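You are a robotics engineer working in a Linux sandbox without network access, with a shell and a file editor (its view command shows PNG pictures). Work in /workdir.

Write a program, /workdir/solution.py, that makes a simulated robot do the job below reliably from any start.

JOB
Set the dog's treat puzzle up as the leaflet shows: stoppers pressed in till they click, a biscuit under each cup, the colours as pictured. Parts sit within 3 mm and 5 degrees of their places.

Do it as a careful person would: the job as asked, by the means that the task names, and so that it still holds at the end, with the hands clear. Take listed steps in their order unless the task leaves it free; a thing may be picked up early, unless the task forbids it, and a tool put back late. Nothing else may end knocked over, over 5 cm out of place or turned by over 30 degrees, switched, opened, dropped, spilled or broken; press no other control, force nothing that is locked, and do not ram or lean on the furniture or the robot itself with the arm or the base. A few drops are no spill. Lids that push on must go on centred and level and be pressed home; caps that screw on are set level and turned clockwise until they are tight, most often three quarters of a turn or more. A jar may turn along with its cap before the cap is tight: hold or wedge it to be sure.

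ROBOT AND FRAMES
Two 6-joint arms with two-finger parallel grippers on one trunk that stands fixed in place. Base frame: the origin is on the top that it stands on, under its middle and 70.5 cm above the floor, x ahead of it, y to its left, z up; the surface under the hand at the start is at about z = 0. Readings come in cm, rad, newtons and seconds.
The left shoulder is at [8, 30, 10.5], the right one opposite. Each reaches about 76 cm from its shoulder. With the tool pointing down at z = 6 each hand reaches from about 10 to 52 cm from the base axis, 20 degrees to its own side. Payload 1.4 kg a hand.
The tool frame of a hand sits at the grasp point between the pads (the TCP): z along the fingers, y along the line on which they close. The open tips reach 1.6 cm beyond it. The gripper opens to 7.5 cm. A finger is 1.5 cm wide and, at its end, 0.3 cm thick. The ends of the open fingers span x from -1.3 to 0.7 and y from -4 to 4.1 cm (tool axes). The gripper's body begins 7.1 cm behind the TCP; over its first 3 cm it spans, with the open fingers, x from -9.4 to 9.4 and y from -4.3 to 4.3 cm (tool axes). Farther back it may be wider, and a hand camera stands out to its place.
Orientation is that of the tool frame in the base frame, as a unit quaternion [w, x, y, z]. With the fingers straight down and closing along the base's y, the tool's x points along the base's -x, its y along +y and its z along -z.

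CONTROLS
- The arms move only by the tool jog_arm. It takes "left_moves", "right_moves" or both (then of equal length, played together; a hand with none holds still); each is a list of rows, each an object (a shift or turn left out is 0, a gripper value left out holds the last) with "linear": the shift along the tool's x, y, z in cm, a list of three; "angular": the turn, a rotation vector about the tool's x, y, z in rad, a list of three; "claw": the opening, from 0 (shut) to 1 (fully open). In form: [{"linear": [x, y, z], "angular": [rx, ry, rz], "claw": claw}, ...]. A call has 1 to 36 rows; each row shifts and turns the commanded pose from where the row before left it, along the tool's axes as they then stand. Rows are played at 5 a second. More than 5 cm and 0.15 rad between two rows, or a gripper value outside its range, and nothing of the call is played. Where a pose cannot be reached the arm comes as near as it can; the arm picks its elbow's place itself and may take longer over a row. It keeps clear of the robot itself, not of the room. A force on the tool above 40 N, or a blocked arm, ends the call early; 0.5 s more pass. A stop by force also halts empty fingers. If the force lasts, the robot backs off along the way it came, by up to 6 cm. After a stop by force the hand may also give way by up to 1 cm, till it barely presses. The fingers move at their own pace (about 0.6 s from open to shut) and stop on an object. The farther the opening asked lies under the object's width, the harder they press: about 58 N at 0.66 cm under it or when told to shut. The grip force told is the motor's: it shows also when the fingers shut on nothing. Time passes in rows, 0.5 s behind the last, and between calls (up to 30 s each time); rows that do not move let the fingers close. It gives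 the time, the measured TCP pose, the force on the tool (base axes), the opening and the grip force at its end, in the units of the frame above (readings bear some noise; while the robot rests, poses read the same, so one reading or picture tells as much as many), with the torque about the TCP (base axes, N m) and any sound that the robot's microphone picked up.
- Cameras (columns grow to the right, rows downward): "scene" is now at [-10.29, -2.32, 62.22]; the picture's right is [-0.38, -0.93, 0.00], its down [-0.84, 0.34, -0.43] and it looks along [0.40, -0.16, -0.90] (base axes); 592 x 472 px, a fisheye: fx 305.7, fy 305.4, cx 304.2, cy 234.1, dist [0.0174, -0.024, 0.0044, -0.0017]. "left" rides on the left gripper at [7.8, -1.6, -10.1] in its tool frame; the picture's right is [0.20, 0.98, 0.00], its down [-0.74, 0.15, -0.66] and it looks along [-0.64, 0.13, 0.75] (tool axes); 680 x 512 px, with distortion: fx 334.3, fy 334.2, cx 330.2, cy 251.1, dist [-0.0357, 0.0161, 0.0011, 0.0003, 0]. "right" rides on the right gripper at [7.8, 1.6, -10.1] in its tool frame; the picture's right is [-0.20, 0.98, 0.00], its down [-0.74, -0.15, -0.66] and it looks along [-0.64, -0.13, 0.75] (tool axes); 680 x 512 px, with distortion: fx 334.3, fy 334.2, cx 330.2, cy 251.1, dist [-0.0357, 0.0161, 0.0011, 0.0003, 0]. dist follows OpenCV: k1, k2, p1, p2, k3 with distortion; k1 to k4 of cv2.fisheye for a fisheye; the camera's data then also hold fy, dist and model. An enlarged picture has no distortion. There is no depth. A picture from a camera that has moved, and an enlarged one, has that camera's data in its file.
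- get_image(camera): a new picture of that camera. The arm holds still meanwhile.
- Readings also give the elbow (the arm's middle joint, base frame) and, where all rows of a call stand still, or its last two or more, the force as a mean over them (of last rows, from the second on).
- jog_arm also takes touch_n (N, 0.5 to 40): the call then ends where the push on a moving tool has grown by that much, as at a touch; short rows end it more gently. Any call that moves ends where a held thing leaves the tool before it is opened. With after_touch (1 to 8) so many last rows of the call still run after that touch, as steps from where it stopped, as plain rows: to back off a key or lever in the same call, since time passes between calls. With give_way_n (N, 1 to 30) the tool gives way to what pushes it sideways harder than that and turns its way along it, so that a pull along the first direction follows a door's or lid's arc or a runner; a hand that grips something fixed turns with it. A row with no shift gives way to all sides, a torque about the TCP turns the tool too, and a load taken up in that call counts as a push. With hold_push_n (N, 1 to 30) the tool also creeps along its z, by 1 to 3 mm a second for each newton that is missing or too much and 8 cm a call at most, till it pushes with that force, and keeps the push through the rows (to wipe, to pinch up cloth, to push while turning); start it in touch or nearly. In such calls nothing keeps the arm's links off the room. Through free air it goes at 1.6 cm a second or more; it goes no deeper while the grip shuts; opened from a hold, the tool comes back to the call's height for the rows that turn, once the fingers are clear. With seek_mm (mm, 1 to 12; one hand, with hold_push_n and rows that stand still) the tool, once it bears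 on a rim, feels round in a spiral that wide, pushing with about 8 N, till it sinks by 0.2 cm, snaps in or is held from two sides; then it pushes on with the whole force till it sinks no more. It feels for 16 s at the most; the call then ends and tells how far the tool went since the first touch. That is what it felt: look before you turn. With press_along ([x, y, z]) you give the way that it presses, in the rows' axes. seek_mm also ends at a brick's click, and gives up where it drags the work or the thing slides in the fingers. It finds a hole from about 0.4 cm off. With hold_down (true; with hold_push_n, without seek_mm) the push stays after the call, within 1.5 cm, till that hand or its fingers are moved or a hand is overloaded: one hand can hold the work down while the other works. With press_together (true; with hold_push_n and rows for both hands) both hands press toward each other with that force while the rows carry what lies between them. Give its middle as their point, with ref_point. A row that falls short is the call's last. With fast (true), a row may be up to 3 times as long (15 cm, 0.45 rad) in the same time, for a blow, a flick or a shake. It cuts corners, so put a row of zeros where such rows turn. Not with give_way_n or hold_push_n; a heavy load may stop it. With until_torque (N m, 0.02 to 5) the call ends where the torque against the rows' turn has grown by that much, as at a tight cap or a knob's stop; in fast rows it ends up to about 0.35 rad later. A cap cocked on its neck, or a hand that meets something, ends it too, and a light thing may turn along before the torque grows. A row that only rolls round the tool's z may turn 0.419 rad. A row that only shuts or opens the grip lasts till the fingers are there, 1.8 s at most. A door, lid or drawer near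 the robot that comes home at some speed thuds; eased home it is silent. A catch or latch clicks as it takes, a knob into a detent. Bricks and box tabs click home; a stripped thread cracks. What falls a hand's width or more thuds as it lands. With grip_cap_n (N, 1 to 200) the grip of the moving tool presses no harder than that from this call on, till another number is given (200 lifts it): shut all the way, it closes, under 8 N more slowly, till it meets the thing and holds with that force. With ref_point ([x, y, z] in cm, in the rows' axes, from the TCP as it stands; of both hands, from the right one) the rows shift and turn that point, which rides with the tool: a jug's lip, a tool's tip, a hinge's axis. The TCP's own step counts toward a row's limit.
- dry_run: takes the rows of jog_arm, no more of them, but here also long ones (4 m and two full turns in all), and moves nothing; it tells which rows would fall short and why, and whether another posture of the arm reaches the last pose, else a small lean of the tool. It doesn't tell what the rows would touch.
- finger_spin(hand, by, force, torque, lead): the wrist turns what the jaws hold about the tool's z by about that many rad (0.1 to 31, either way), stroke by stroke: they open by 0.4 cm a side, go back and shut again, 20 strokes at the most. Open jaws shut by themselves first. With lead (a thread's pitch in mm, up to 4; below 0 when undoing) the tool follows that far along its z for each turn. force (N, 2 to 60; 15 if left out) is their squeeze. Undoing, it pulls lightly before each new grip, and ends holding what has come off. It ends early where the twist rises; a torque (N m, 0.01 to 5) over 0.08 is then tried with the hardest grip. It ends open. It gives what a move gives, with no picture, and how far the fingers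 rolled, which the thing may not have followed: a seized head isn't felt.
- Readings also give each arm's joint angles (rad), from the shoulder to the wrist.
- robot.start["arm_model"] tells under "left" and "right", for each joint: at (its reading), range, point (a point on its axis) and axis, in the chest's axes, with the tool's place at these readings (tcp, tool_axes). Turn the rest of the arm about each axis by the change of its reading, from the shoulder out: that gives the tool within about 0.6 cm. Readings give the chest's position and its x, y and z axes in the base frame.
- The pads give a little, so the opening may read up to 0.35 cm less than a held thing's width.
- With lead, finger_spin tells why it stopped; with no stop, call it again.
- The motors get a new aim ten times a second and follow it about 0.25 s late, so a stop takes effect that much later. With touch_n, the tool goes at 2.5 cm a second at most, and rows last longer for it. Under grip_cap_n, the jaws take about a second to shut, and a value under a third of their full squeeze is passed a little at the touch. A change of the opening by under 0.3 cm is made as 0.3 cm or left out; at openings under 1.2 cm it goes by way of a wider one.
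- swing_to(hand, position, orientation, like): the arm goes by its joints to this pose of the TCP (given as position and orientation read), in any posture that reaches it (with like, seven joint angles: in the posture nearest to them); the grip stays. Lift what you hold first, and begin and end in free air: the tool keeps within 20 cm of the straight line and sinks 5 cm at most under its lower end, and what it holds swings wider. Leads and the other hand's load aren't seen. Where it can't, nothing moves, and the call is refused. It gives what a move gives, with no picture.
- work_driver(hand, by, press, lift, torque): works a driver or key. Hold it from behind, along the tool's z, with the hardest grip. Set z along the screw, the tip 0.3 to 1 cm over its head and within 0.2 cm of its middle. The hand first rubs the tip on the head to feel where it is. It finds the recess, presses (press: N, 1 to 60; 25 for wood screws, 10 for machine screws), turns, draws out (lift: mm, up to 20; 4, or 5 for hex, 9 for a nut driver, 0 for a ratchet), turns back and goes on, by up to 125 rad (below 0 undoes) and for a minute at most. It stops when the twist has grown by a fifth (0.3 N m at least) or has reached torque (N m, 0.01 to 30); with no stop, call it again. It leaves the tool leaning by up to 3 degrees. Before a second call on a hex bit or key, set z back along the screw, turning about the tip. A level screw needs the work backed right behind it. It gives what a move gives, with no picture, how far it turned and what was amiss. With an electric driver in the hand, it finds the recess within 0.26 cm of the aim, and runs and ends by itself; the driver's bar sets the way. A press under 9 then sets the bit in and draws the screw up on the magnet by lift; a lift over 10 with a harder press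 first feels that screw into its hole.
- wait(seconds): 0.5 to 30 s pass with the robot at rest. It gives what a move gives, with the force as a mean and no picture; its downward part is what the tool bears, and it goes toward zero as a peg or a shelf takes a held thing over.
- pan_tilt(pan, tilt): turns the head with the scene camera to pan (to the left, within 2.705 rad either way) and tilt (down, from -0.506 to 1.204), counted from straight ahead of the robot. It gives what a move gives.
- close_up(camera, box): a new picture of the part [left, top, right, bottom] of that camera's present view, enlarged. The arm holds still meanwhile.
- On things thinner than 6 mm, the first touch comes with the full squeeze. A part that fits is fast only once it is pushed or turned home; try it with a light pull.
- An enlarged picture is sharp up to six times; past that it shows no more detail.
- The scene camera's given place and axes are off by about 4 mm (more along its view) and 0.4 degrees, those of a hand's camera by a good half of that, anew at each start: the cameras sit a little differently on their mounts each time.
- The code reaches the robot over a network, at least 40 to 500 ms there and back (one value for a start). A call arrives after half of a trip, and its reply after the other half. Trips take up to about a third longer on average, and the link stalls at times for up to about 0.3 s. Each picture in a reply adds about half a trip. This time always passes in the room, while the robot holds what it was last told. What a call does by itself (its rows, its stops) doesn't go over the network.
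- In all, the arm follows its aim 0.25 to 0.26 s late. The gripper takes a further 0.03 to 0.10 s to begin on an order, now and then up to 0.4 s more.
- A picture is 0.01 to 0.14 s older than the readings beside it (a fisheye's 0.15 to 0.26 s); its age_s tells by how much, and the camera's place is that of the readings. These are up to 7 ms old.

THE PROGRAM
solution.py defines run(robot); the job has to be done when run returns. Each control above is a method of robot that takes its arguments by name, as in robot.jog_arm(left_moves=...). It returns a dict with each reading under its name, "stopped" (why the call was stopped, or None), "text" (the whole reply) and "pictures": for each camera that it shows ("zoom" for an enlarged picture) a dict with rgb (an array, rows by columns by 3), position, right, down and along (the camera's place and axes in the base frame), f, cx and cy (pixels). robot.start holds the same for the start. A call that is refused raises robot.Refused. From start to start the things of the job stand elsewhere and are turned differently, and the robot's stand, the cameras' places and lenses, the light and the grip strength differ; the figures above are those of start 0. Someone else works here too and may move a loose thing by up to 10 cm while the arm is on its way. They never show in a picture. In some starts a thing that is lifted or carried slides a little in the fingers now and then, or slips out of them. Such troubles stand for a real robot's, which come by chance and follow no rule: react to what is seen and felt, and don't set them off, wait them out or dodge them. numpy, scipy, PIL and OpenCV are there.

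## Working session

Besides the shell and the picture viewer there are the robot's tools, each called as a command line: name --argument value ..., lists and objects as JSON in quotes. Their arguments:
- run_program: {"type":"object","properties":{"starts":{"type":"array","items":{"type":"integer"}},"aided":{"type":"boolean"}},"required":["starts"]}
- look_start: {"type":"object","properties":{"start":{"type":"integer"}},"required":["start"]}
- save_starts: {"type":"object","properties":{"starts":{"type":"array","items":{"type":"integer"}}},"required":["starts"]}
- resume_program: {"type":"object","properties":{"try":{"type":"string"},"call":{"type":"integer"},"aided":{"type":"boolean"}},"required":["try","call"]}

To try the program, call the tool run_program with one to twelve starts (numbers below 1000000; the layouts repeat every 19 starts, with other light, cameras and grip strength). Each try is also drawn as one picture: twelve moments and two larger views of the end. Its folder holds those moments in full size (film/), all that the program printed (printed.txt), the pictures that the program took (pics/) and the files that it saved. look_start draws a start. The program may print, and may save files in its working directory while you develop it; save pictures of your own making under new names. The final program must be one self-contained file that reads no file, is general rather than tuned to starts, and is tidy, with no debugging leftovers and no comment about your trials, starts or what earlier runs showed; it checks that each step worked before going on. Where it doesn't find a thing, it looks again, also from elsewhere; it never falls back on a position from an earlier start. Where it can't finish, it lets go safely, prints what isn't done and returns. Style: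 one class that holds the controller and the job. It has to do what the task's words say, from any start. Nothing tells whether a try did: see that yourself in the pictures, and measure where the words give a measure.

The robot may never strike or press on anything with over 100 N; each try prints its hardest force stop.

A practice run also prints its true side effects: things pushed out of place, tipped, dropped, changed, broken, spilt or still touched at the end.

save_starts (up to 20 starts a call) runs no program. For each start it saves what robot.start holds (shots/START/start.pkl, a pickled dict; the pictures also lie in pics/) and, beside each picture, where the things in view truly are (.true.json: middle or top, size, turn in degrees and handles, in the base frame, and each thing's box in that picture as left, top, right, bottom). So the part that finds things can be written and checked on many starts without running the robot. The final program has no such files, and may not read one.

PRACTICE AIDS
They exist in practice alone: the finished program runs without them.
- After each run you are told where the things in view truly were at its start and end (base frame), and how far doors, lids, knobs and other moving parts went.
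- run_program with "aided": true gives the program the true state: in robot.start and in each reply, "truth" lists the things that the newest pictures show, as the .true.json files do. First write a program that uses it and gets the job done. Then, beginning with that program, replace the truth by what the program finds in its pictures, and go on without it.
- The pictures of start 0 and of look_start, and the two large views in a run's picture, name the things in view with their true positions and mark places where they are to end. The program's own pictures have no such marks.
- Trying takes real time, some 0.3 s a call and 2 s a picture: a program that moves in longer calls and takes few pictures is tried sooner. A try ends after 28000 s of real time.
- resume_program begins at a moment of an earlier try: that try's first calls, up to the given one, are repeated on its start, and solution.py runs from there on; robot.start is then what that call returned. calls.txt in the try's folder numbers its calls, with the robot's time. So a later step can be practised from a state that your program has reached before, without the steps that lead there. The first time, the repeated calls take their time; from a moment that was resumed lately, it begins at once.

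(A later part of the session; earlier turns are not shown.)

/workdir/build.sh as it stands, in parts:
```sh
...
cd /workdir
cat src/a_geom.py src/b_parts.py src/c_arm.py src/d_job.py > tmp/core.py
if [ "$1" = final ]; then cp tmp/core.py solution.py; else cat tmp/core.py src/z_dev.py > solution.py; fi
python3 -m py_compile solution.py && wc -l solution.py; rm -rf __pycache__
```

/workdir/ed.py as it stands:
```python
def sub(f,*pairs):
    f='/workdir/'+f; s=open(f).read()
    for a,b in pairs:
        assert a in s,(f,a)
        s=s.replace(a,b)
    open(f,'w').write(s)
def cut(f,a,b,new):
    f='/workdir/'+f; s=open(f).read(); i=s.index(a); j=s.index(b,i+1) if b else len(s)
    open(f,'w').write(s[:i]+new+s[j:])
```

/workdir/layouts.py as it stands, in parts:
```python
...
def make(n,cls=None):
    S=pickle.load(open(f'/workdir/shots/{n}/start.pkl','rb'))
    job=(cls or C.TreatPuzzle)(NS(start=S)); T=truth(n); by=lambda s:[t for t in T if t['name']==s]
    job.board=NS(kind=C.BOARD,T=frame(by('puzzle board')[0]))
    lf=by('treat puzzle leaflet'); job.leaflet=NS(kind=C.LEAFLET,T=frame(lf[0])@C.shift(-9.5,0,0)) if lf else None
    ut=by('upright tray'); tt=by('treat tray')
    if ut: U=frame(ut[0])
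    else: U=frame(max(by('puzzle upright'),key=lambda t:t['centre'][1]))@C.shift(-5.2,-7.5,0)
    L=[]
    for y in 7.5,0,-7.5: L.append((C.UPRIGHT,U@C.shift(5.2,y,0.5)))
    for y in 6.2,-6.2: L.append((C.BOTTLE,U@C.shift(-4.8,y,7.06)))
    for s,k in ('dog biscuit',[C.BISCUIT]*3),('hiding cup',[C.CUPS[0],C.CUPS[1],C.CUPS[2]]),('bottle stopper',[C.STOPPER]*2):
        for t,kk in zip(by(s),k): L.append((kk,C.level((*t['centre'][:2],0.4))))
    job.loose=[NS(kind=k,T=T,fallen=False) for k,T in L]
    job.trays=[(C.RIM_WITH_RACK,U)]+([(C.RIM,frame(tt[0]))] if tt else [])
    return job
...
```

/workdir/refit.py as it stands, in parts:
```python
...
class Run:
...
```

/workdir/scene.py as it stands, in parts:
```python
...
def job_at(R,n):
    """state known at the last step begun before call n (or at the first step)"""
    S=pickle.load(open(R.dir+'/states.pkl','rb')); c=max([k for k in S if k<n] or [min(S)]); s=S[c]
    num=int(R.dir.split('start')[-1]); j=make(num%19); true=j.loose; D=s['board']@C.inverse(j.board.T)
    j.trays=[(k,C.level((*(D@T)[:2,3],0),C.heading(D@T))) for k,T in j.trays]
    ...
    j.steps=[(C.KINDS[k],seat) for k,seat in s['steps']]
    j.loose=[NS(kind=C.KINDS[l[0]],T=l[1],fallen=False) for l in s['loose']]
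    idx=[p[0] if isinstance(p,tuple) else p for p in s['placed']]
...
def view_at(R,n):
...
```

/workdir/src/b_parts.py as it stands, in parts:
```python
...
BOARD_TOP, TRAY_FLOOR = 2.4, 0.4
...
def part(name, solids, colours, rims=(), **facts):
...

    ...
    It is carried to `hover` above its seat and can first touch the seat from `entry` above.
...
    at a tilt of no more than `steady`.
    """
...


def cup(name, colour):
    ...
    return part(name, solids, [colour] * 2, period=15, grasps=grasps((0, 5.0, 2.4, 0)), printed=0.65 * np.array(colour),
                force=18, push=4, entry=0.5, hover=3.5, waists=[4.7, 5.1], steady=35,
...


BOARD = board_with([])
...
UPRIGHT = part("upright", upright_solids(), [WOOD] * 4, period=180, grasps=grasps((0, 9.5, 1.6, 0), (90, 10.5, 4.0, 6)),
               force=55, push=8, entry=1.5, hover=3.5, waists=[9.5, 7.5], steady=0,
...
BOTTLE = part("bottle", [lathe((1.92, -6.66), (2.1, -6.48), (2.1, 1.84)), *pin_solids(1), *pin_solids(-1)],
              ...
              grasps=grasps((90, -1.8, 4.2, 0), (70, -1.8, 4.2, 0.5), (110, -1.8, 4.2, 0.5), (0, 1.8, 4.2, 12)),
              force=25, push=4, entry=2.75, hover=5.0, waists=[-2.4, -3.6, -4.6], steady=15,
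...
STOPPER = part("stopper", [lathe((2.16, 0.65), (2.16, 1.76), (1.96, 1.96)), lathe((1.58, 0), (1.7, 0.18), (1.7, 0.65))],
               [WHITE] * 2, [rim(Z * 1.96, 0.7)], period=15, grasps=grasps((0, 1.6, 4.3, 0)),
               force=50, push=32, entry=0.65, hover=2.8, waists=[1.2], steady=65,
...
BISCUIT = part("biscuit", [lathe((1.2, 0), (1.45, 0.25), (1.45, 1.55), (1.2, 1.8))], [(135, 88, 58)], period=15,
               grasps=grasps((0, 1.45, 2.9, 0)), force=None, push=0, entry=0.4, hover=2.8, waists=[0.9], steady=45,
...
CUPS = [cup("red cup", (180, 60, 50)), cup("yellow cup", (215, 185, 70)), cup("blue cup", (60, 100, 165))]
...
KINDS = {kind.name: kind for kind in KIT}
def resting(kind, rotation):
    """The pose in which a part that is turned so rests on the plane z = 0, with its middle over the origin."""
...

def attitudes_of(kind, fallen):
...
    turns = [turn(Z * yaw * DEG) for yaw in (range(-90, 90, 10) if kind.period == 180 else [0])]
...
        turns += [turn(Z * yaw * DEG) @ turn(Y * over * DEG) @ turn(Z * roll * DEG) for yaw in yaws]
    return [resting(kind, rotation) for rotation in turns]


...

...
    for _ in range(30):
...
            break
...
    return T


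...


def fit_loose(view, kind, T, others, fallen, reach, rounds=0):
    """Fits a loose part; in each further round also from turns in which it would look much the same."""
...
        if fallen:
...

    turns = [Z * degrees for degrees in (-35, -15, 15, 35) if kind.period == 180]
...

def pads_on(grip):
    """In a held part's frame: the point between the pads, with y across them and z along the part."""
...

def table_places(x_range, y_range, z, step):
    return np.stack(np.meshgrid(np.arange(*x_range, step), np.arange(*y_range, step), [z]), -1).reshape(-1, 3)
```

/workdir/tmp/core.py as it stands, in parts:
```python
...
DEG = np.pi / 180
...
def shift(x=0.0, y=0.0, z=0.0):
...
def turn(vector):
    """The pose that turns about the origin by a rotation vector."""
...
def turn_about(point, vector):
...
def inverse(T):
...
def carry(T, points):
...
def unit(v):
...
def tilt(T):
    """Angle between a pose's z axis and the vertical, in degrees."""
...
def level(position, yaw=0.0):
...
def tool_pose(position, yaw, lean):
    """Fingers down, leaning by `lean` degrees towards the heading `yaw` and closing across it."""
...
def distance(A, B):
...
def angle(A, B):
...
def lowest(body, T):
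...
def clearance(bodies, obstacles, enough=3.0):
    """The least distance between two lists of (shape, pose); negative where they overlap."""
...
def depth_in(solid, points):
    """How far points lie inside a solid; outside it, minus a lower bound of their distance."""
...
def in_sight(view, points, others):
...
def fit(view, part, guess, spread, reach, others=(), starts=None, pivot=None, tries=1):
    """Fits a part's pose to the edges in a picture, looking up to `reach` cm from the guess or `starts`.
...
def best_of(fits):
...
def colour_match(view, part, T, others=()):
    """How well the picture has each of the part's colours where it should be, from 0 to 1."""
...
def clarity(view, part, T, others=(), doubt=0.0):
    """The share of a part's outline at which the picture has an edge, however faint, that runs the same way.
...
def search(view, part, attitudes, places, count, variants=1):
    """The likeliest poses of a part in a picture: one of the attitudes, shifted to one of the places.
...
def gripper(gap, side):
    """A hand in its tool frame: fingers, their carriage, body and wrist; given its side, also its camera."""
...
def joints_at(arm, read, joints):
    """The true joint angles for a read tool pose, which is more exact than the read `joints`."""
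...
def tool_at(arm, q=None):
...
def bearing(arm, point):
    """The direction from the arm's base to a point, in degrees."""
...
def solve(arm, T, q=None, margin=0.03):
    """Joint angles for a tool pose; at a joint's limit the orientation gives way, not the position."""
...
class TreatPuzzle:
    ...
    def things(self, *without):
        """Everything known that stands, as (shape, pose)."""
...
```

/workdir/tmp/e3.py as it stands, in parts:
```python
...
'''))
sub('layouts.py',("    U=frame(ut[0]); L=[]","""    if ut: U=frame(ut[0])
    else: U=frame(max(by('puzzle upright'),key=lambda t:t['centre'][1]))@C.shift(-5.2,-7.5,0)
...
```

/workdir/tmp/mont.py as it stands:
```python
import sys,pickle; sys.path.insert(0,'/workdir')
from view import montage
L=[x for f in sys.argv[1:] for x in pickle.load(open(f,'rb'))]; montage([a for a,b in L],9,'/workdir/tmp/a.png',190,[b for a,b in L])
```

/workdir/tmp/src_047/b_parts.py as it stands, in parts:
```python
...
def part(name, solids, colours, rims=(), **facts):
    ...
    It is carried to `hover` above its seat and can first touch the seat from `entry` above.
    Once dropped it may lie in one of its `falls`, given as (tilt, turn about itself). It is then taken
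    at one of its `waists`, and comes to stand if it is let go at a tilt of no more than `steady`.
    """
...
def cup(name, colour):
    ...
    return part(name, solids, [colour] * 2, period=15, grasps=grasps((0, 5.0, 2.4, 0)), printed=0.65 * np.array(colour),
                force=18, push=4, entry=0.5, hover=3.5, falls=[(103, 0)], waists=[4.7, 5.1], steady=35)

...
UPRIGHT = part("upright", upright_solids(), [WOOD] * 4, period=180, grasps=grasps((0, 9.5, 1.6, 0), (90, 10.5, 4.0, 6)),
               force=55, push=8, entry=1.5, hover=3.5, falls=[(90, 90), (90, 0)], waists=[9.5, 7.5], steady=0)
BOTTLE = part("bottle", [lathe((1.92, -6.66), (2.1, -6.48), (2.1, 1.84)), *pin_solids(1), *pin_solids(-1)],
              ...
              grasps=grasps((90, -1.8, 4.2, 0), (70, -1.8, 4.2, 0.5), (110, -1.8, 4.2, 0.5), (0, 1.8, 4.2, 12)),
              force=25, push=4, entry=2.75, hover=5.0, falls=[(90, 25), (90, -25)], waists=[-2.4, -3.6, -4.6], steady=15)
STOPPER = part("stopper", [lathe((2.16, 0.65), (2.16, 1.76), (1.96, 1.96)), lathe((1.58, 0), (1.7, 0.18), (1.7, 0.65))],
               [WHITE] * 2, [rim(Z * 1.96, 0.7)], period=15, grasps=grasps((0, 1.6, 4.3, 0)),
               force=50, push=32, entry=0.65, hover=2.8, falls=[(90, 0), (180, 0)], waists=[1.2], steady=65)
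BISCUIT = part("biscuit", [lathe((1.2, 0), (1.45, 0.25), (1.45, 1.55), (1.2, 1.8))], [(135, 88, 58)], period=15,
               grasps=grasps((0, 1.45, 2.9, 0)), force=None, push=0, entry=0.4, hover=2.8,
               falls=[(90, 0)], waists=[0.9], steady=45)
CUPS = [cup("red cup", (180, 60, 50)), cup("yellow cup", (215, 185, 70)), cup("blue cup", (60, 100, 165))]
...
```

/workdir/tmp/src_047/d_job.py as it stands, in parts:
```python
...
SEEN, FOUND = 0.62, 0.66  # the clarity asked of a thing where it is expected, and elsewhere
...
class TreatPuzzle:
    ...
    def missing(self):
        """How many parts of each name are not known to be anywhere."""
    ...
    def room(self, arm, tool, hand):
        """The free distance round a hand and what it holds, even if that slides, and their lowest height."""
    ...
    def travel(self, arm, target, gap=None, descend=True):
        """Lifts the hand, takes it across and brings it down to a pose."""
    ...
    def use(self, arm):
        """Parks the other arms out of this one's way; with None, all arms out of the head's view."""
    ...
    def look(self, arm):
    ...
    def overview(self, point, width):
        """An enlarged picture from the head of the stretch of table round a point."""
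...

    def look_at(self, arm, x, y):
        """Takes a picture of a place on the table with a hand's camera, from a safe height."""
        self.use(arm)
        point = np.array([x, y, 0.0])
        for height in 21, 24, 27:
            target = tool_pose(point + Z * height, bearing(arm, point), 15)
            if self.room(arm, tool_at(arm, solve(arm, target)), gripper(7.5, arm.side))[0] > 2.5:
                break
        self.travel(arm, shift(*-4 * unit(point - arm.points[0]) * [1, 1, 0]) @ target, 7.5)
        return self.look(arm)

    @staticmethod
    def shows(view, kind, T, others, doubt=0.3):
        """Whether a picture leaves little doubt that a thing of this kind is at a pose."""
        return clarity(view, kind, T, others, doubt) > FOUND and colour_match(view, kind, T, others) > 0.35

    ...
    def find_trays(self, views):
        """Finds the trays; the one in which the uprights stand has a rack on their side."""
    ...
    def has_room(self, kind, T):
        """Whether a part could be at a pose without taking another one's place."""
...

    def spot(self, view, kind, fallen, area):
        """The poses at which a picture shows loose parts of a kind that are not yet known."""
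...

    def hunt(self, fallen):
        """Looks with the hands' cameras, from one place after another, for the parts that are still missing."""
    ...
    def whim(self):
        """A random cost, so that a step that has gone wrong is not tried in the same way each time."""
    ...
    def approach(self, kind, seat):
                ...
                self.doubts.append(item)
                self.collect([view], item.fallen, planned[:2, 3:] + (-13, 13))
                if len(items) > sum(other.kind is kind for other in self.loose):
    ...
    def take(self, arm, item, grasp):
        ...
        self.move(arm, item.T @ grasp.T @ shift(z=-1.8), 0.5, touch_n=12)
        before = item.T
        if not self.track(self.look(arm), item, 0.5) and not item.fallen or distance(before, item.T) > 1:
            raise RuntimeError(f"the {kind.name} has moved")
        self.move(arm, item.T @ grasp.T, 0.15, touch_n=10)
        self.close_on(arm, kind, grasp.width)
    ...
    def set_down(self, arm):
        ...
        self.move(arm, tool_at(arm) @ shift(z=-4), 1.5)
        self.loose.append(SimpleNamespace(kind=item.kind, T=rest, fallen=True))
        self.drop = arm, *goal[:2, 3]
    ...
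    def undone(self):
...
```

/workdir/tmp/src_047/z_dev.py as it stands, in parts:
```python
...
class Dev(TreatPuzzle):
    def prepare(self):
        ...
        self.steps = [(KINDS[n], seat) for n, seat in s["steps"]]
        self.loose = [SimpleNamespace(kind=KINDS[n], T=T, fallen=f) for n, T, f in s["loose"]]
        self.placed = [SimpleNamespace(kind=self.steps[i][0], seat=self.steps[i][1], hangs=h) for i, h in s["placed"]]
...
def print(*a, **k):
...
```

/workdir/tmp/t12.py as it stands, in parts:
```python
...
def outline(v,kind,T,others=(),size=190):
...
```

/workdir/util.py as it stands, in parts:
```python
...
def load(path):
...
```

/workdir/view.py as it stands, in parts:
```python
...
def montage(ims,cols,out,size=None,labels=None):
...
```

```bash
cd /workdir; cat > tmp/e1.py <<'EOF'
import sys; sys.path.insert(0,'/workdir')
from ed import *
cut('src/b_parts.py','def attitudes_of(','def pads_on(','''def attitudes_of(kind, fallen):
    """The ways in which a part may stand or, after a fall, also lie or lean."""
    turns = [turn(Z * yaw * DEG) for yaw in (range(-90, 90, 10) if kind.period == 180 else [0])]
    for over, roll in kind.falls + kind.leans if fallen else ():
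        yaws = np.arange(0, 360, min(15, 36 / kind.radius) / np.sin(over * DEG) if over < 180 else 360)
        turns += [turn(Z * yaw * DEG) @ turn(Y * over * DEG) @ turn(Z * roll * DEG) for yaw in yaws]
    return [resting(kind, rotation) for rotation in turns]


def settled(kind, T, eye, others):
    """A pose moved along the line of sight till the part rests on the table or on other things."""
    def is_free(T):
        return lowest(kind, T) > 0.1 and clearance([(kind, T)], others, 0) > -0.25

    if kind is BISCUIT and tilt(T) > 90:
        T = T @ turn_about(kind.middle, X * np.pi)
    sinks = is_free(T)
    step = shift(*(0.15 if sinks else -0.15) * unit(carry(T, kind.middle) - eye))
    for _ in range(30):
        if is_free(step @ T) != sinks:
            break
        T = step @ T
    return T


def fit_resting(view, kind, T, others, reach, tipping=0.6, tries=3):
    """Fits a part that can slide and turn where it rests, and tip by about so many degrees."""
    upright_axes = inverse(T) @ shift(*carry(T, kind.middle))
    return fit(view, kind, T, (1, 1, 0.25, tipping, tipping, 8), reach, others, pivot=upright_axes, tries=tries)


def fit_loose(view, kind, T, others, fallen, reach, rounds=0):
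    """Fits a loose part; in each further round also from turns in which it would look much the same."""
    def fit_from(start, reach, tries):
        if fallen:
            start = fit_resting(view, kind, settled(kind, start, view.T[:3, 3], others), others, reach, 8, tries).T
            return fit_resting(view, kind, settled(kind, start, view.T[:3, 3], others), others, 0.3, 4, 1)
        return fit_resting(view, kind, start, others, reach, tries=tries)

    turns = [Z * degrees for degrees in (-35, -15, 15, 35) if kind.period == 180]
    turns += [axis * degrees for axis in (X, Y) for degrees in (-20, 20) if fallen]
    best = fit_from(T, reach, 5 if reach > 0.75 else 3)
    for _ in range(rounds if turns else 0):
        other = best_of(fit_from(best.T @ turn_about(kind.middle, vector * DEG), 0.75, 2) for vector in turns)
        if other.score < best.score + 0.02:
            break
        best = other
    return best


def agreement(views, kind, T, others):
    """How much the pictures, each of which may be a little off, speak for a pose or against it."""
    fits = [fit(view, kind, T, (0.3, 0.3, 0.3, 1, 1, 1), 0.5, others, tries=2) for view in views]
    return sum(result.sight * (clarity(view, kind, result.T, others) + result.score - 1.1)
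               for view, result in zip(views, fits) if result.sight)


''')
sub('src/b_parts.py',
 ('''Once dropped it may lie in one of its `falls`, given as (tilt, turn about itself). It is then taken
    at one of its `waists`, and comes to stand if it is let go at a tilt of no more than `steady`.''',
  '''Once dropped it may lie in one of its `falls` or be propped up in one of its `leans`, both given as
    (tilt, turn about itself). It is then taken at one of its `waists`, and comes to stand if it is let go
    at a tilt of no more than `steady`.'''),
 ('falls=[(103, 0)], waists=[4.7, 5.1], steady=35)','waists=[4.7, 5.1], steady=35,\n                falls=[(103, 0)], leans=[(22, 0), (80, 0), (125, 0)])'),
 ('falls=[(90, 90), (90, 0)], waists=[9.5, 7.5], steady=0)','waists=[9.5, 7.5], steady=0,\n               falls=[(90, 90), (90, 0)], leans=[(78, 90), (102, 90), (78, 0), (102, 0)])'),
 ('falls=[(90, 25), (90, -25)], waists=[-2.4, -3.6, -4.6], steady=15)','waists=[-2.4, -3.6, -4.6], steady=15,\n              falls=[(90, 25), (90, -25)], leans=[(72, 0), (108, 0), (72, 60), (72, -60), (90, 90)])'),
 ('falls=[(90, 0), (180, 0)], waists=[1.2], steady=65)','waists=[1.2], steady=65,\n               falls=[(90, 0), (180, 0)], leans=[(25, 0), (60, 0), (120, 0), (155, 0)])'),
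 ('falls=[(90, 0)], waists=[0.9], steady=45)','waists=[0.9], steady=45,\n               falls=[(90, 0)], leans=[(25, 0), (60, 0)])'),
 ('hover=2.8,\n               waists=[0.9]','hover=2.8, waists=[0.9]'),
)
EOF
python3 tmp/e1.py; ./build.sh; python3 - <<'EOF'
import sys; sys.path.insert(0,'/workdir')
from scene import *
for name in '047_start0','047_start4','047_start7','047_start15':
    R=Run(name); S=pickle.load(open(R.dir+'/states.pkl','rb'))
    print(name,{k:len(s['placed']) for k,s in S.items()})
    print(' '.join('%d%s'%(n,'H' if 'zoom' in R.files[n] else R.files[n].split('_')[-1][0].upper()) for n in R.pics))
EOF
```

```text
1934 solution.py
047_start0 {35: 0, 58: 1, 69: 1, 85: 1, 105: 1, 128: 2, 152: 3, 164: 3, 205: 3, 232: 4, 246: 4, 269: 4, 296: 5, 326: 6, 337: 6, 354: 6, 376: 6, 401: 7, 446: 8, 462: 8, 478: 8, 483: 8, 497: 8, 511: 8, 528: 8, 546: 8, 572: 9, 597: 10, 618: 11, 629: 11, 645: 11, 647: 11, 661: 11, 671: 11, 681: 11, 684: 11, 698: 11, 708: 11, 718: 11, 728: 11}
7H 9H 11H 13H 15H 18L 20L 22L 27R 29R 31R 35H 38R 42R 47R 49R 51R 53R 58R 60R 63R 67R 74H 76H 78H 80H 82H 85R 87R 91R 95R 98R 108R 111R 115R 118R 120R 122R 128R 130R 133R 139R 141R 143R 145R 152R 154R 158R 162R 169H 171H 173H 175H 177H 180R 182R 184R 186R 191L 193L 195L 198R 200R 205L 209R 212R 216R 219R 221R 223R 232R 238H 240H 242H 244H 246H 249R 252R 259R 262R 272R 275R 281R 284R 286R 288R 296R 301L 304L 308L 310L 312L 314L 326L 328L 331L 335L 343H 345H 347H 349H 351H 354L 359R 362R 368R 371R 378R 381R 385R 387R 389R 391R 401R 406L 409L 417L 419L 421L 423L 431L 438L 446L 449L 452L 460L 467H 469H 471H 473H 475H 478L 480L 483L 489H 491H 493H 495H 497H 500L 502L 505L 517H 519H 521H 523H 525H 528L 530L 533L 539L 541L 551R 554R 559R 561R 563R 565R 572R 577L 580L 585L 588L 590L 592L 597L 599L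 602L 607L 609L 611L 613L 618L 620L 623L 627L 634H 636H 638H 640H 642H 645L 647L 653H 655H 657H 659H 661H 663H 665H 667H 669H 671H 673H 675H 677H 679H 681H 684R 690H 692H 694H 696H 698H 700H 702H 704H 706H 708H 710H 712H 714H 716H 718H 720H 722H 724H 726H 728H
047_start4 {35: 0, 58: 1, 69: 1, 85: 1, 87: 1, 103: 1, 120: 1, 142: 2, 164: 3, 177: 3, 193: 3, 212: 3, 234: 4, 258: 5, 287: 6, 304: 6, 321: 6, 337: 6, 354: 6, 370: 6, 386: 6, 403: 6, 420: 6, 437: 6}
7H 9H 11H 13H 15H 18L 20L 22L 27R 29R 31R 35H 38R 41R 47R 49R 51R 58R 60R 63R 67R 74H 76H 78H 80H 82H 85R 87R 92H 94H 96H 98H 100H 103R 105R 108R 113R 115R 123R 126R 130R 132R 134R 136R 142R 144R 148R 152R 154R 156R 158R 164R 166R 169R 174R 182H 184H 186H 188H 190H 193R 195R 198R 202R 205R 215R 218R 222R 225R 227R 229R 234R 237R 240R 245R 248R 250R 252R 258R 260R 264R 268R 270R 272R 274R 287R 292L 294L 298L 302L 310H 312H 314H 316H 318H 321L 326H 328H 330H 332H 334H 337L 343H 345H 347H 349H 351H 354L 359H 361H 363H 365H 367H 370L 375H 377H 379H 381H 383H 386L 392H 394H 396H 398H 400H 403L 409H 411H 413H 415H 417H 420L 426H 428H 430H 432H 434H 437L
047_start7 {34: 0, 58: 1, 69: 1, 86: 1, 99: 1, 113: 1, 122: 1, 136: 1, 146: 1, 160: 1, 165: 1, 182: 1, 199: 1, 216: 1, 242: 2, 262: 3, 277: 3, 293: 3, 313: 3, 337: 4, 361: 5, 386: 6, 399: 6, 415: 6, 435: 6, 469: 7, 498: 8, 513: 8, 529: 8, 543: 8, 553: 8, 563: 8, 573: 8, 583: 8, 588: 8, 602: 8, 612: 8}
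6H 8H 10H 12H 14H 17L 19L 21L 26R 28R 30R 34H 36R 39R 43R 45R 47R 49R 58R 60R 63R 67R 75H 77H 79H 81H 83H 86R 88R 90R 92R 94R 96R 99R 105H 107H 109H 111H 113H 116R 119R 128H 130H 132H 134H 136H 139R 141R 144R 152H 154H 156H 158H 160H 163R 165R 171H 173H 175H 177H 179H 182R 184R 187R 191R 194R 201R 204R 208R 211R 220R 223R 228R 231R 233R 242R 244R 247R 251R 253R 255R 257R 262R 264R 266R 269R 275R 282H 284H 286H 288H 290H 293R 295R 298R 303R 306R 315R 317R 320R 324R 327R 329R 331R 337R 339R 342R 346R 349R 351R 353R 361R 363R 367R 371R 373R 375R 377R 386R 389R 393R 397R 404H 406H 408H 410H 412H 415R 420L 423L 427L 430L 438L 441L 444L 448L 450L 452L 454L 456L 469L 475R 479R 485R 487R 489R 491R 498R 503L 506L 511L 518H 520H 522H 524H 526H 529L 535H 537H 539H 541H 543H 545H 547H 549H 551H 553H 555H 557H 559H 561H 563H 565H 567H 569H 571H 573H 575H 577H 579H 581H 583H 586L 588L 594H 596H 598H 600H 602H 604H 606H 608H 610H 612H
047_start15 {35: 0, 58: 1, 70: 1, 86: 1, 99: 1, 109: 1, 119: 1, 129: 1, 139: 1, 149: 1, 159: 1}
7H 9H 11H 13H 15H 18L 20L 22L 27R 29R 31R 35H 38R 41R 47R 49R 51R 53R 58R 60R 63R 68R 75H 77H 79H 81H 83H 86R 91H 93H 95H 97H 99H 101H 103H 105H 107H 109H 111H 113H 115H 117H 119H 121H 123H 125H 127H 129H 131H 133H 135H 137H 139H 141H 143H 145H 147H 149H 151H 153H 155H 157H 159H
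```

```bash
cd /workdir; cat > tmp/e2.py <<'EOF'
import sys; sys.path.insert(0,'/workdir')
from ed import *
cut('src/d_job.py','    def look_at(','    @staticmethod\n    def shows','''    def look_at(self, arm, x, y):
        """Takes a picture of a place on the table with a hand's camera; after a setback from another side."""
        self.use(arm)
        base, point = arm.points[0] * [1, 1, 0], np.array([x, y, 0.0])
        yaw = bearing(arm, point) + self.chance.uniform(-1, 1) * min(45, 15 * self.whim())
        away = carry(level(point, yaw), (-9, 0, 0)) - base
        foot = base + unit(away) * max(np.linalg.norm(away), 17)
        for height in 21, 24, 27:
            target = tool_pose(foot + Z * height, yaw, 10)
            if self.room(arm, tool_at(arm, solve(arm, target)), gripper(7.5, arm.side))[0] > 2.5:
                break
        self.travel(arm, target, 7.5)
        return self.look(arm)

''')
cut('src/d_job.py','    def spot(','    def hunt(','''    def spot(self, view, kind, others, fallen, area, count=1):
        """The poses at which a picture may show a loose part of a kind, of which there are so many."""
        places = table_places(*area, TRAY_FLOOR / 2, 1.3 * kind.grain)
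        places[depth_in(BOARD.solids[0], carry(inverse(self.board.T), places + Z)) > 0, 2] = BOARD_TOP
        variants = 4 if fallen else 3 if kind.period == 180 else 1
        guesses = search(view, kind, attitudes_of(kind, fallen), places, (count + 5) * variants, variants)
        guesses += [self.board.T @ seat @ shift(z=height) for other, seat in self.undone()[:1]
                    for height in (0, kind.entry) if fallen and other is kind]
        poses = [fit_loose(view, kind, T, others, fallen, 0.75).T for T in guesses
                 if clearance([(kind, T)], [other for other in others if other[0] is not BOARD], 0) > -1]
        ranked = sorted(((clarity(view, kind, T, others, doubt=0.3), T) for T in poses), key=lambda entry: -entry[0])
        poses = [T for clear, T in ranked[:count + 2] if clear > 0.5]
        poses += [T @ turn_about(kind.middle, Y * np.pi) for T in poses if fallen]
        poses = [fit_loose(view, kind, T, others, fallen, 0.5, rounds=3).T for T in poses]
        return [T for T in poses if self.shows(view, kind, T, others)]

    def collect(self, views, fallen, area=((6, 52), (-60, 50))):
        """Adds the missing parts that the pictures show; those that a closer look has belied count less."""
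        for name, count in self.missing().items():
            kind, others, found = KINDS[name], self.things(), []
            for view in views:
                for T in self.spot(view, kind, others, fallen, area, count):
                    doubts = sum(distance(T, item.T) < 1.5 and angle(T, item.T) < 12 for item in self.doubts)
                    found.append((agreement(views, kind, T, others) - 0.3 * doubts, T))
            for credit, T in sorted(found, key=lambda entry: -entry[0]):
                if credit > 0 and self.missing()[name] and self.has_room(kind, T):
                    self.loose.append(SimpleNamespace(kind=kind, T=T, fallen=fallen, views=list(views)))

    def track(self, view, item, reach, rounds=0):
        """Measures a loose part again and tells whether it is still there."""
        kind, others = item.kind, self.things(item)
        result = fit_loose(view, kind, item.T, others, item.fallen, reach, rounds)
        poses = [result.T] if result.sight > 0.4 and clarity(view, kind, result.T, others) > SEEN else []
        if item.fallen:
            poses += self.spot(view, kind, others, True, round_about(kind, item.T, 3))
        if len(poses) > 1:
            item.views.append(view)
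            poses.sort(key=lambda T: -agreement(item.views, kind, T, others))
        item.T = poses[0] if poses else item.T
        return bool(poses)

    def survey(self, fallen):
        """Checks the standing parts with the head, and looks for all others."""
        views = [self.overview(point, 48) for point in ((29, 23, 2), (29, -42, 4), (26, -9, 2))]
        self.loose = [item for item in self.loose
                      if not item.fallen and any(self.track(view, item, 0.75) for view in views)]
        self.collect(views + ([self.look_at(*self.drop)] if self.drop and self.missing() else []), fallen)
        if len(self.trays) < 2:
            self.find_trays(views)

''')
sub('src/d_job.py',
 ('self.collect([view], item.fallen, planned[:2, 3:] + (-13, 13))','self.collect([view], item.fallen, round_about(kind, planned, 13))'),
 ('kind=item.kind, T=rest, fallen=True))','kind=item.kind, T=rest, fallen=True, views=[]))'),
 ('''        before = item.T
        if not self.track(self.look(arm), item, 0.5) and not item.fallen or distance(before, item.T) > 1:
            raise RuntimeError(f"the {kind.name} has moved")
''','''        view, others = self.look(arm), self.things(item)
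        result = fit_resting(view, kind, item.T, others, 0.5)
        if result.sight > 0.4 and clarity(view, kind, result.T, others) > SEEN and distance(item.T, result.T) < 1:
            item.T = result.T
        elif not item.fallen:
            raise RuntimeError(f"the {kind.name} has moved")
'''))
sub('src/b_parts.py',('def table_places(','''def round_about(kind, T, reach):
    """The ranges of x and y within reach of a part's middle."""
    return carry(T, kind.middle)[:2, None] + (-reach, reach)


def table_places('''))
sub('src/z_dev.py',('T=T, fallen=f) for','T=T, fallen=f, views=[]) for'))
sub('scene.py',('T=l[1],fallen=False)','T=l[1],fallen=False,views=[])'))
sub('layouts.py',('T=T,fallen=False)','T=T,fallen=False,views=[])'))
EOF
python3 tmp/e2.py; ./build.sh
cat > tmp/t20.py <<'EOF'
"""collect + track on recorded drops"""
import os; os.environ['OMP_NUM_THREADS']='1'; os.environ['OPENBLAS_NUM_THREADS']='1'
import sys,time; sys.path.insert(0,'/workdir'); sys.path.insert(0,'/workdir/tmp')
from scene import *
from t12 import outline
import cv2; cv2.setNumThreads(1)
CASES=[('047_start0',69,[78,80,82,85],[87]),('047_start0',164,[173,175,177,180],[]),('047_start0',232,[242,244,246],[249]),('047_start0',337,[347,349,351,354],[359]),
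 ('047_start0',462,[471,473,475,478],[480,483]),('047_start0',511,[521,523,525,528],[530]),('047_start0',629,[638,640,642,645],[647]),
 ('047_start15',70,[79,81,83,86],[]),('047_start4',69,[78,80,82,85],[105]),('047_start4',177,[186,188,190,193],[195]),('047_start4',304,[314,316,318,321],[]),
 ('047_start7',69,[79,81,83,86],[88,90]),('047_start7',277,[286,288,290,293],[295]),('047_start7',399,[408,410,412,415],[420]),('047_start7',513,[522,524,526,529],[586])]
def setup(name,call):
    R=Run(name); j=job_at(R,call+1); S=pickle.load(open(R.dir+'/states.pkl','rb'))[j.call]
    j.trays=[((C.RIM_WITH_RACK,C.RIM)[i],T) for i,T in S['trays']]
    return R,j
def hv(R,j,n):
    v=view_at(R,n)
    if v is None:
        rep=pickle.load(open(R.dir+'/replies.pkl','rb')); v=R.view(n); arm=j.arms[0 if 'left' in R.files[n] else 1]
        r=[x[3] for x in rep if x[0]<n and arm.name+'_joint angles' in x[3]][-1]
        arm.q=C.joints_at(arm,v.T@C.inverse(arm.read_mount),np.array(r[arm.name+'_joint angles'])[arm.moving]); v.T=C.tool_at(arm)@arm.mount
        v.hiders=[(C.gripper(r[arm.name+'_finger_gap'],None),C.tool_at(arm))]
    return v
def desc(i): return '%s %s tilt %.0f'%(i.kind.name,C.carry(i.T,i.kind.middle).round(1),C.tilt(i.T))
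if __name__=='__main__':
  for k in map(int,sys.argv[1:]):
    name,call,first,later=CASES[k]; R,j=setup(name,call); V=[hv(R,j,n) for n in first]; t=time.time(); n0=len(j.loose); out=[]
    miss=dict(j.missing()); j.collect(V,True); msg='%d %s:%d %s %.0fs'%(k,name,call,miss,time.time()-t)
    for i in j.loose[n0:]:
        o=j.things(i); msg+=' | '+desc(i)+' ag %.2f'%C.agreement(V,i.kind,i.T,o)
        for n,v in zip(first,V):
            if C.in_sight(v,C.carry(i.T,i.kind.points),o).mean()>0.2: out.append((outline(v,i.kind,i.T,o),'%d:%d %.2f'%(k,n,C.clarity(v,i.kind,i.T,o))))
        for n in later:
            v=hv(R,j,n); t=time.time(); ok=j.track(v,i,1.2,3); msg+=' -> %s %s %.0fs'%(ok,desc(i),time.time()-t)
            out.append((outline(v,i.kind,i.T,o),'%d:T%d %.2f'%(k,n,C.clarity(v,i.kind,i.T,o))))
    print(msg,flush=True); pickle.dump(out,open(f'/workdir/tmp/c20_{k:02d}.pkl','wb'))
EOF
(timeout 560 python3 tmp/t20.py 6 4 1 14 > tmp/o1.txt 2>&1 & timeout 560 python3 tmp/t20.py 8 11 5 13 > tmp/o2.txt 2>&1; wait); cat tmp/o1.txt tmp/o2.txt
```

```text
1949 solution.py
6 047_start0:629 {'yellow cup': 1} 69s | yellow cup [34.9  7.8  4. ] tilt 31 ag 1.48 -> True yellow cup [34.3  7.5  3.8] tilt 31 13s
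4 047_start0:462 {'biscuit': 1} 38s | biscuit [29.9  9.8  1.9] tilt 70 ag 1.40 -> True biscuit [29.8  9.9  1.9] tilt 69 8s -> True biscuit [29.7  9.7  1.9] tilt 68 11s
1 047_start0:164 {'bottle': 1} 212s | bottle [ 26.1 -24.7   3.5] tilt 73 ag 1.31
14 047_start7:513 {'biscuit': 1} 46s
8 047_start4:69 {'upright': 1} 199s | upright [ 35.7 -22.6   2.2] tilt 85 ag 1.48 -> True upright [ 35.8 -22.6   2.2] tilt 85 33s
11 047_start7:69 {'upright': 1} 156s | upright [ 33.2 -33.7   2.3] tilt 90 ag 1.39 -> True upright [ 32.9 -33.2   2.4] tilt 90 25s -> True upright [ 32.8 -33.2   2.3] tilt 90 31s
5 047_start0:511 {'biscuit': 1} 43s | biscuit [29.6 10.1  1.9] tilt 90 ag 1.43 -> True biscuit [29.5 10.1  1.8] tilt 90 10s
13 047_start7:399 {'stopper': 1} 47s | stopper [35.1  4.2  2. ] tilt 150 ag 1.59 -> True stopper [34.8  4.8  1.8] tilt 151 11s
```

```bash
cd /workdir; (timeout 570 python3 tmp/t20.py 0 2 3 10 > tmp/o1.txt 2>&1 & timeout 570 python3 tmp/t20.py 7 9 12 > tmp/o2.txt 2>&1; wait); cat tmp/o1.txt tmp/o2.txt; python3 tmp/mont.py tmp/c20_*.pkl
```

```text
0 047_start0:69 {'upright': 1} 193s | upright [ 32.7 -30.5   2.4] tilt 90 ag 1.39 -> True upright [ 33.2 -30.3   2.5] tilt 90 33s
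2 047_start0:232 {'bottle': 1} 170s | bottle [ 26.1 -24.7   3.5] tilt 73 ag 1.06 -> True bottle [ 26.8 -24.7   3.1] tilt 74 27s
3 047_start0:337 {'stopper': 1} 44s | stopper [29.8  2.4  3.4] tilt 1 ag 1.76 -> True stopper [29.7  2.5  3.7] tilt 1 15s
10 047_start4:304 {'stopper': 1} 43s | stopper [42.5  0.7  1. ] tilt 179 ag 0.55
7 047_start15:70 {'upright': 1} 181s | upright [ 32.8 -31.    2.1] tilt 90 ag 1.55
9 047_start4:177 {'bottle': 1} 222s | bottle [ 28.7 -23.2   2.5] tilt 88 ag 1.42 -> True bottle [ 28.9 -23.2   2.6] tilt 89 37s
```

View /workdir/tmp/a.png

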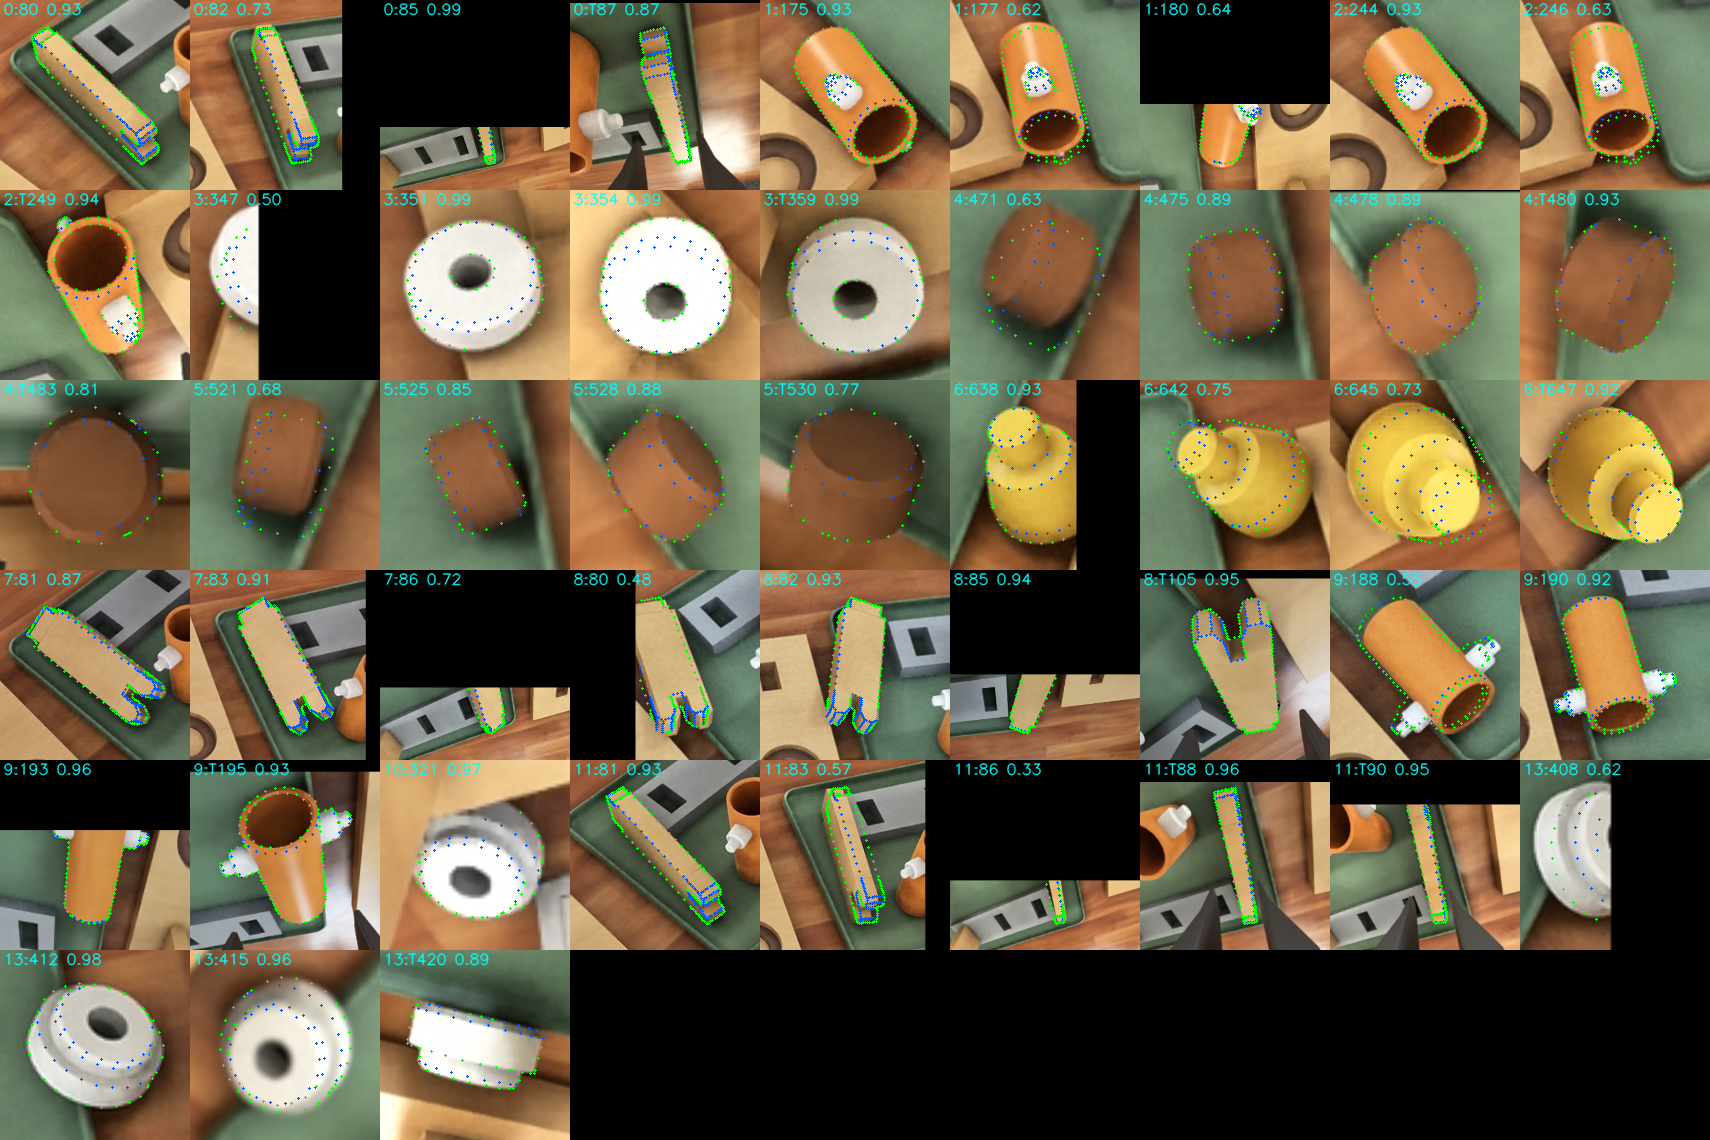

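```bash
cd /workdir; cat > tmp/t21.py <<'EOF'
import sys; sys.path.insert(0,'/workdir/tmp')
from t20 import *
from view import montage
name,call,first,later=CASES[14]; R,j=setup(name,call); V=[hv(R,j,n) for n in first+later]; k=C.BISCUIT; o=j.things(); out=[]
T0=C.level((36.3,3.3,0))
for n,v in zip(first+later,V):
    r=C.fit_loose(v,k,T0,o,False,1.0); print(n,r.T[:3,3],'sight %.2f score %.2f clar %.2f / %.2f col %.2f'%(r.sight,r.score,C.clarity(v,k,r.T,o),C.clarity(v,k,r.T,o,.3),C.colour_match(v,k,r.T,o)), 'ag %.2f'%C.agreement(V[:4],k,r.T,o))
    out.append(outline(v,k,r.T,o,300))
    for T in j.spot(v,k,o,True,C.round_about(k,T0,6)): print('   spot',C.carry(T,k.middle),round(C.tilt(T)),'ag %.2f'%C.agreement(V[:4],k,T,o))
montage(out,5,'/workdir/tmp/a.png',300,[str(n) for n in first+later])
EOF
python3 tmp/t21.py > tmp/o1.txt 2>&1 &
timeout 500 python3 -m cProfile -s cumtime tmp/t20.py 12 > tmp/o2.txt 2>&1; wait; cat tmp/o1.txt; head -45 tmp/o2.txt | cut -c1-150
```

```text
522 [36.3  3.3  0. ] sight 0.00 score -inf clar 0.00 / 0.00 col 0.00 ag -0.03
524 [36.3  3.3  0. ] sight 0.00 score -inf clar 0.00 / 0.00 col 0.00 ag -0.03
526 [37.14  3.58  0.01] sight 1.00 score 0.52 clar 0.81 / 0.81 col 0.99 ag 0.25
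   spot [ 25.14 -12.1    3.18] 13 ag -0.16
   spot [ 25.26 -12.18   3.48] 35 ag -0.24
   spot [37.04  3.57  1.06] 2 ag 0.24
   spot [ 25.13 -12.09   3.19] 13 ag -0.19
   spot [ 25.23 -12.17   3.53] 35 ag -0.26
   spot [37.04  3.57  1.06] 2 ag 0.25
529 [37.1   3.64 -0.09] sight 1.00 score 0.39 clar 0.77 / 0.76 col 0.98 ag 0.27
   spot [36.48  3.8   1.48] 17 ag 0.18
   spot [37.32  3.58  1.46] 31 ag -0.09
   spot [36.47  3.8   1.5 ] 17 ag 0.17
   spot [37.32  3.58  1.46] 31 ag -0.09
586 [36.6   3.73 -0.07] sight 1.00 score 0.52 clar 0.86 / 0.86 col 0.98 ag 0.10
   spot [36.47  3.78  1.06] 5 ag -0.02
   spot [36.25  3.56  1.74] 87 ag -0.12
   spot [36.25  3.57  1.74] 87 ag -0.12
   spot [36.37  3.84  1.31] 10 ag -0.09
   spot [36.28  3.57  1.69] 87 ag -0.13
   spot [36.26  3.57  1.72] 88 ag -0.13
12 047_start7:277 {'bottle': 1} 278s | bottle [ 28.4 -33.1   2.9] tilt 83 ag 1.46 -> True bottle [ 28.3 -33.2   3. ] tilt 84 59s
         204823166 function calls (204680154 primitive calls) in 338.763 seconds

   Ordered by: cumulative time

   ncalls  tottime  percall  cumtime  percall filename:lineno(function)
    533/1    0.006    0.000  338.785  338.785 {built-in method builtins.exec}
        1    0.001    0.001  338.785  338.785 t20.py:1(<module>)
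        5    0.143    0.029  326.721   65.344 core.py:1202(spot)
        1    0.000    0.000  278.283  278.283 core.py:1218(collect)
     1304    0.196    0.000  172.470    0.132 core.py:431(fit)
      133    0.003    0.000  169.393    1.274 core.py:718(fit_loose)
      621    0.009    0.000  169.364    0.273 core.py:720(fit_from)
     1242    0.022    0.000  165.882    0.134 core.py:712(fit_resting)
        5    4.528    0.906  154.785   30.957 core.py:529(search)
     2070    1.333    0.001  132.081    0.064 core.py:447(refine)
     8957    4.128    0.000  130.088    0.015 core.py:358(edge_candidates)
412198/311494    0.157    0.000  128.423    0.000 {built-in method builtins.max}
 1365/389    0.003    0.000  128.316    0.330 core.py:474(best_of)
      549    0.005    0.000  128.312    0.234 core.py:730(<genexpr>)
    33543    6.822    0.000  105.094    0.003 core.py:255(visible_edges)
    46341    0.331    0.000   73.044    0.002 core.py:348(in_sight)
    43436    3.508    0.000   71.714    0.002 core.py:538(rate)
    46341    6.185    0.000   68.980    0.001 core.py:245(hidden_by_others)
   156617    9.447    0.000   68.030    0.000 core.py:188(lathe_outline)
        1    0.000    0.000   58.910   58.910 core.py:1230(track)
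    37376    0.176    0.000   57.548    0.002 core.py:353(seen_colours)
  5891887   45.770    0.000   45.770    0.000 {method 'reduce' of 'numpy.ufunc' objects}
   541036    6.739    0.000   40.303    0.000 core.py:113(line_samples)
   361191   21.911    0.000   38.607    0.000 core.py:291(project)
   834176   10.568    0.000   35.731    0.000 numeric.py:1556(cross)
   561792   20.291    0.000   31.146    0.000 core.py:230(hidden_by)
   130308    6.771    0.000   28.925    0.000 core.py:542(<genexpr>)
   259598    1.971    0.000   27.676    0.000 core.py:314(sample)
  2502634    6.125    0.000   22.684    0.000 numeric.py:1482(moveaxis)
  1282167    0.670    0.000   21.830    0.000 {method 'max' of 'numpy.ndarray' objects}
  2790701    9.183    0.000   21.487    0.000 _linalg.py:2623(norm)
  1282263    0.409    0.000   21.161    0.000 _methods.py:41(_amax)
     3348    8.210    0.002   20.748    0.006 core.py:408(likely_shifts)
   259598   20.125    0.000   20.125    0.000 {remap}
  2868106   16.623    0.000   17.261    0.000 core.py:55(carry)
  5042041    8.938    0.000   13.986    0.000 numeric.py:1420(normalize_axis_tuple)
  1473110    5.617    0.000   11.262    0.000 core.py:51(inverse)
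  1258113    3.906    0.000   11.201    0.000 core.py:63(unit)
  1335030    1.221    0.000   11.179    0.000 fromnumeric.py:51(_wrapfunc)
```

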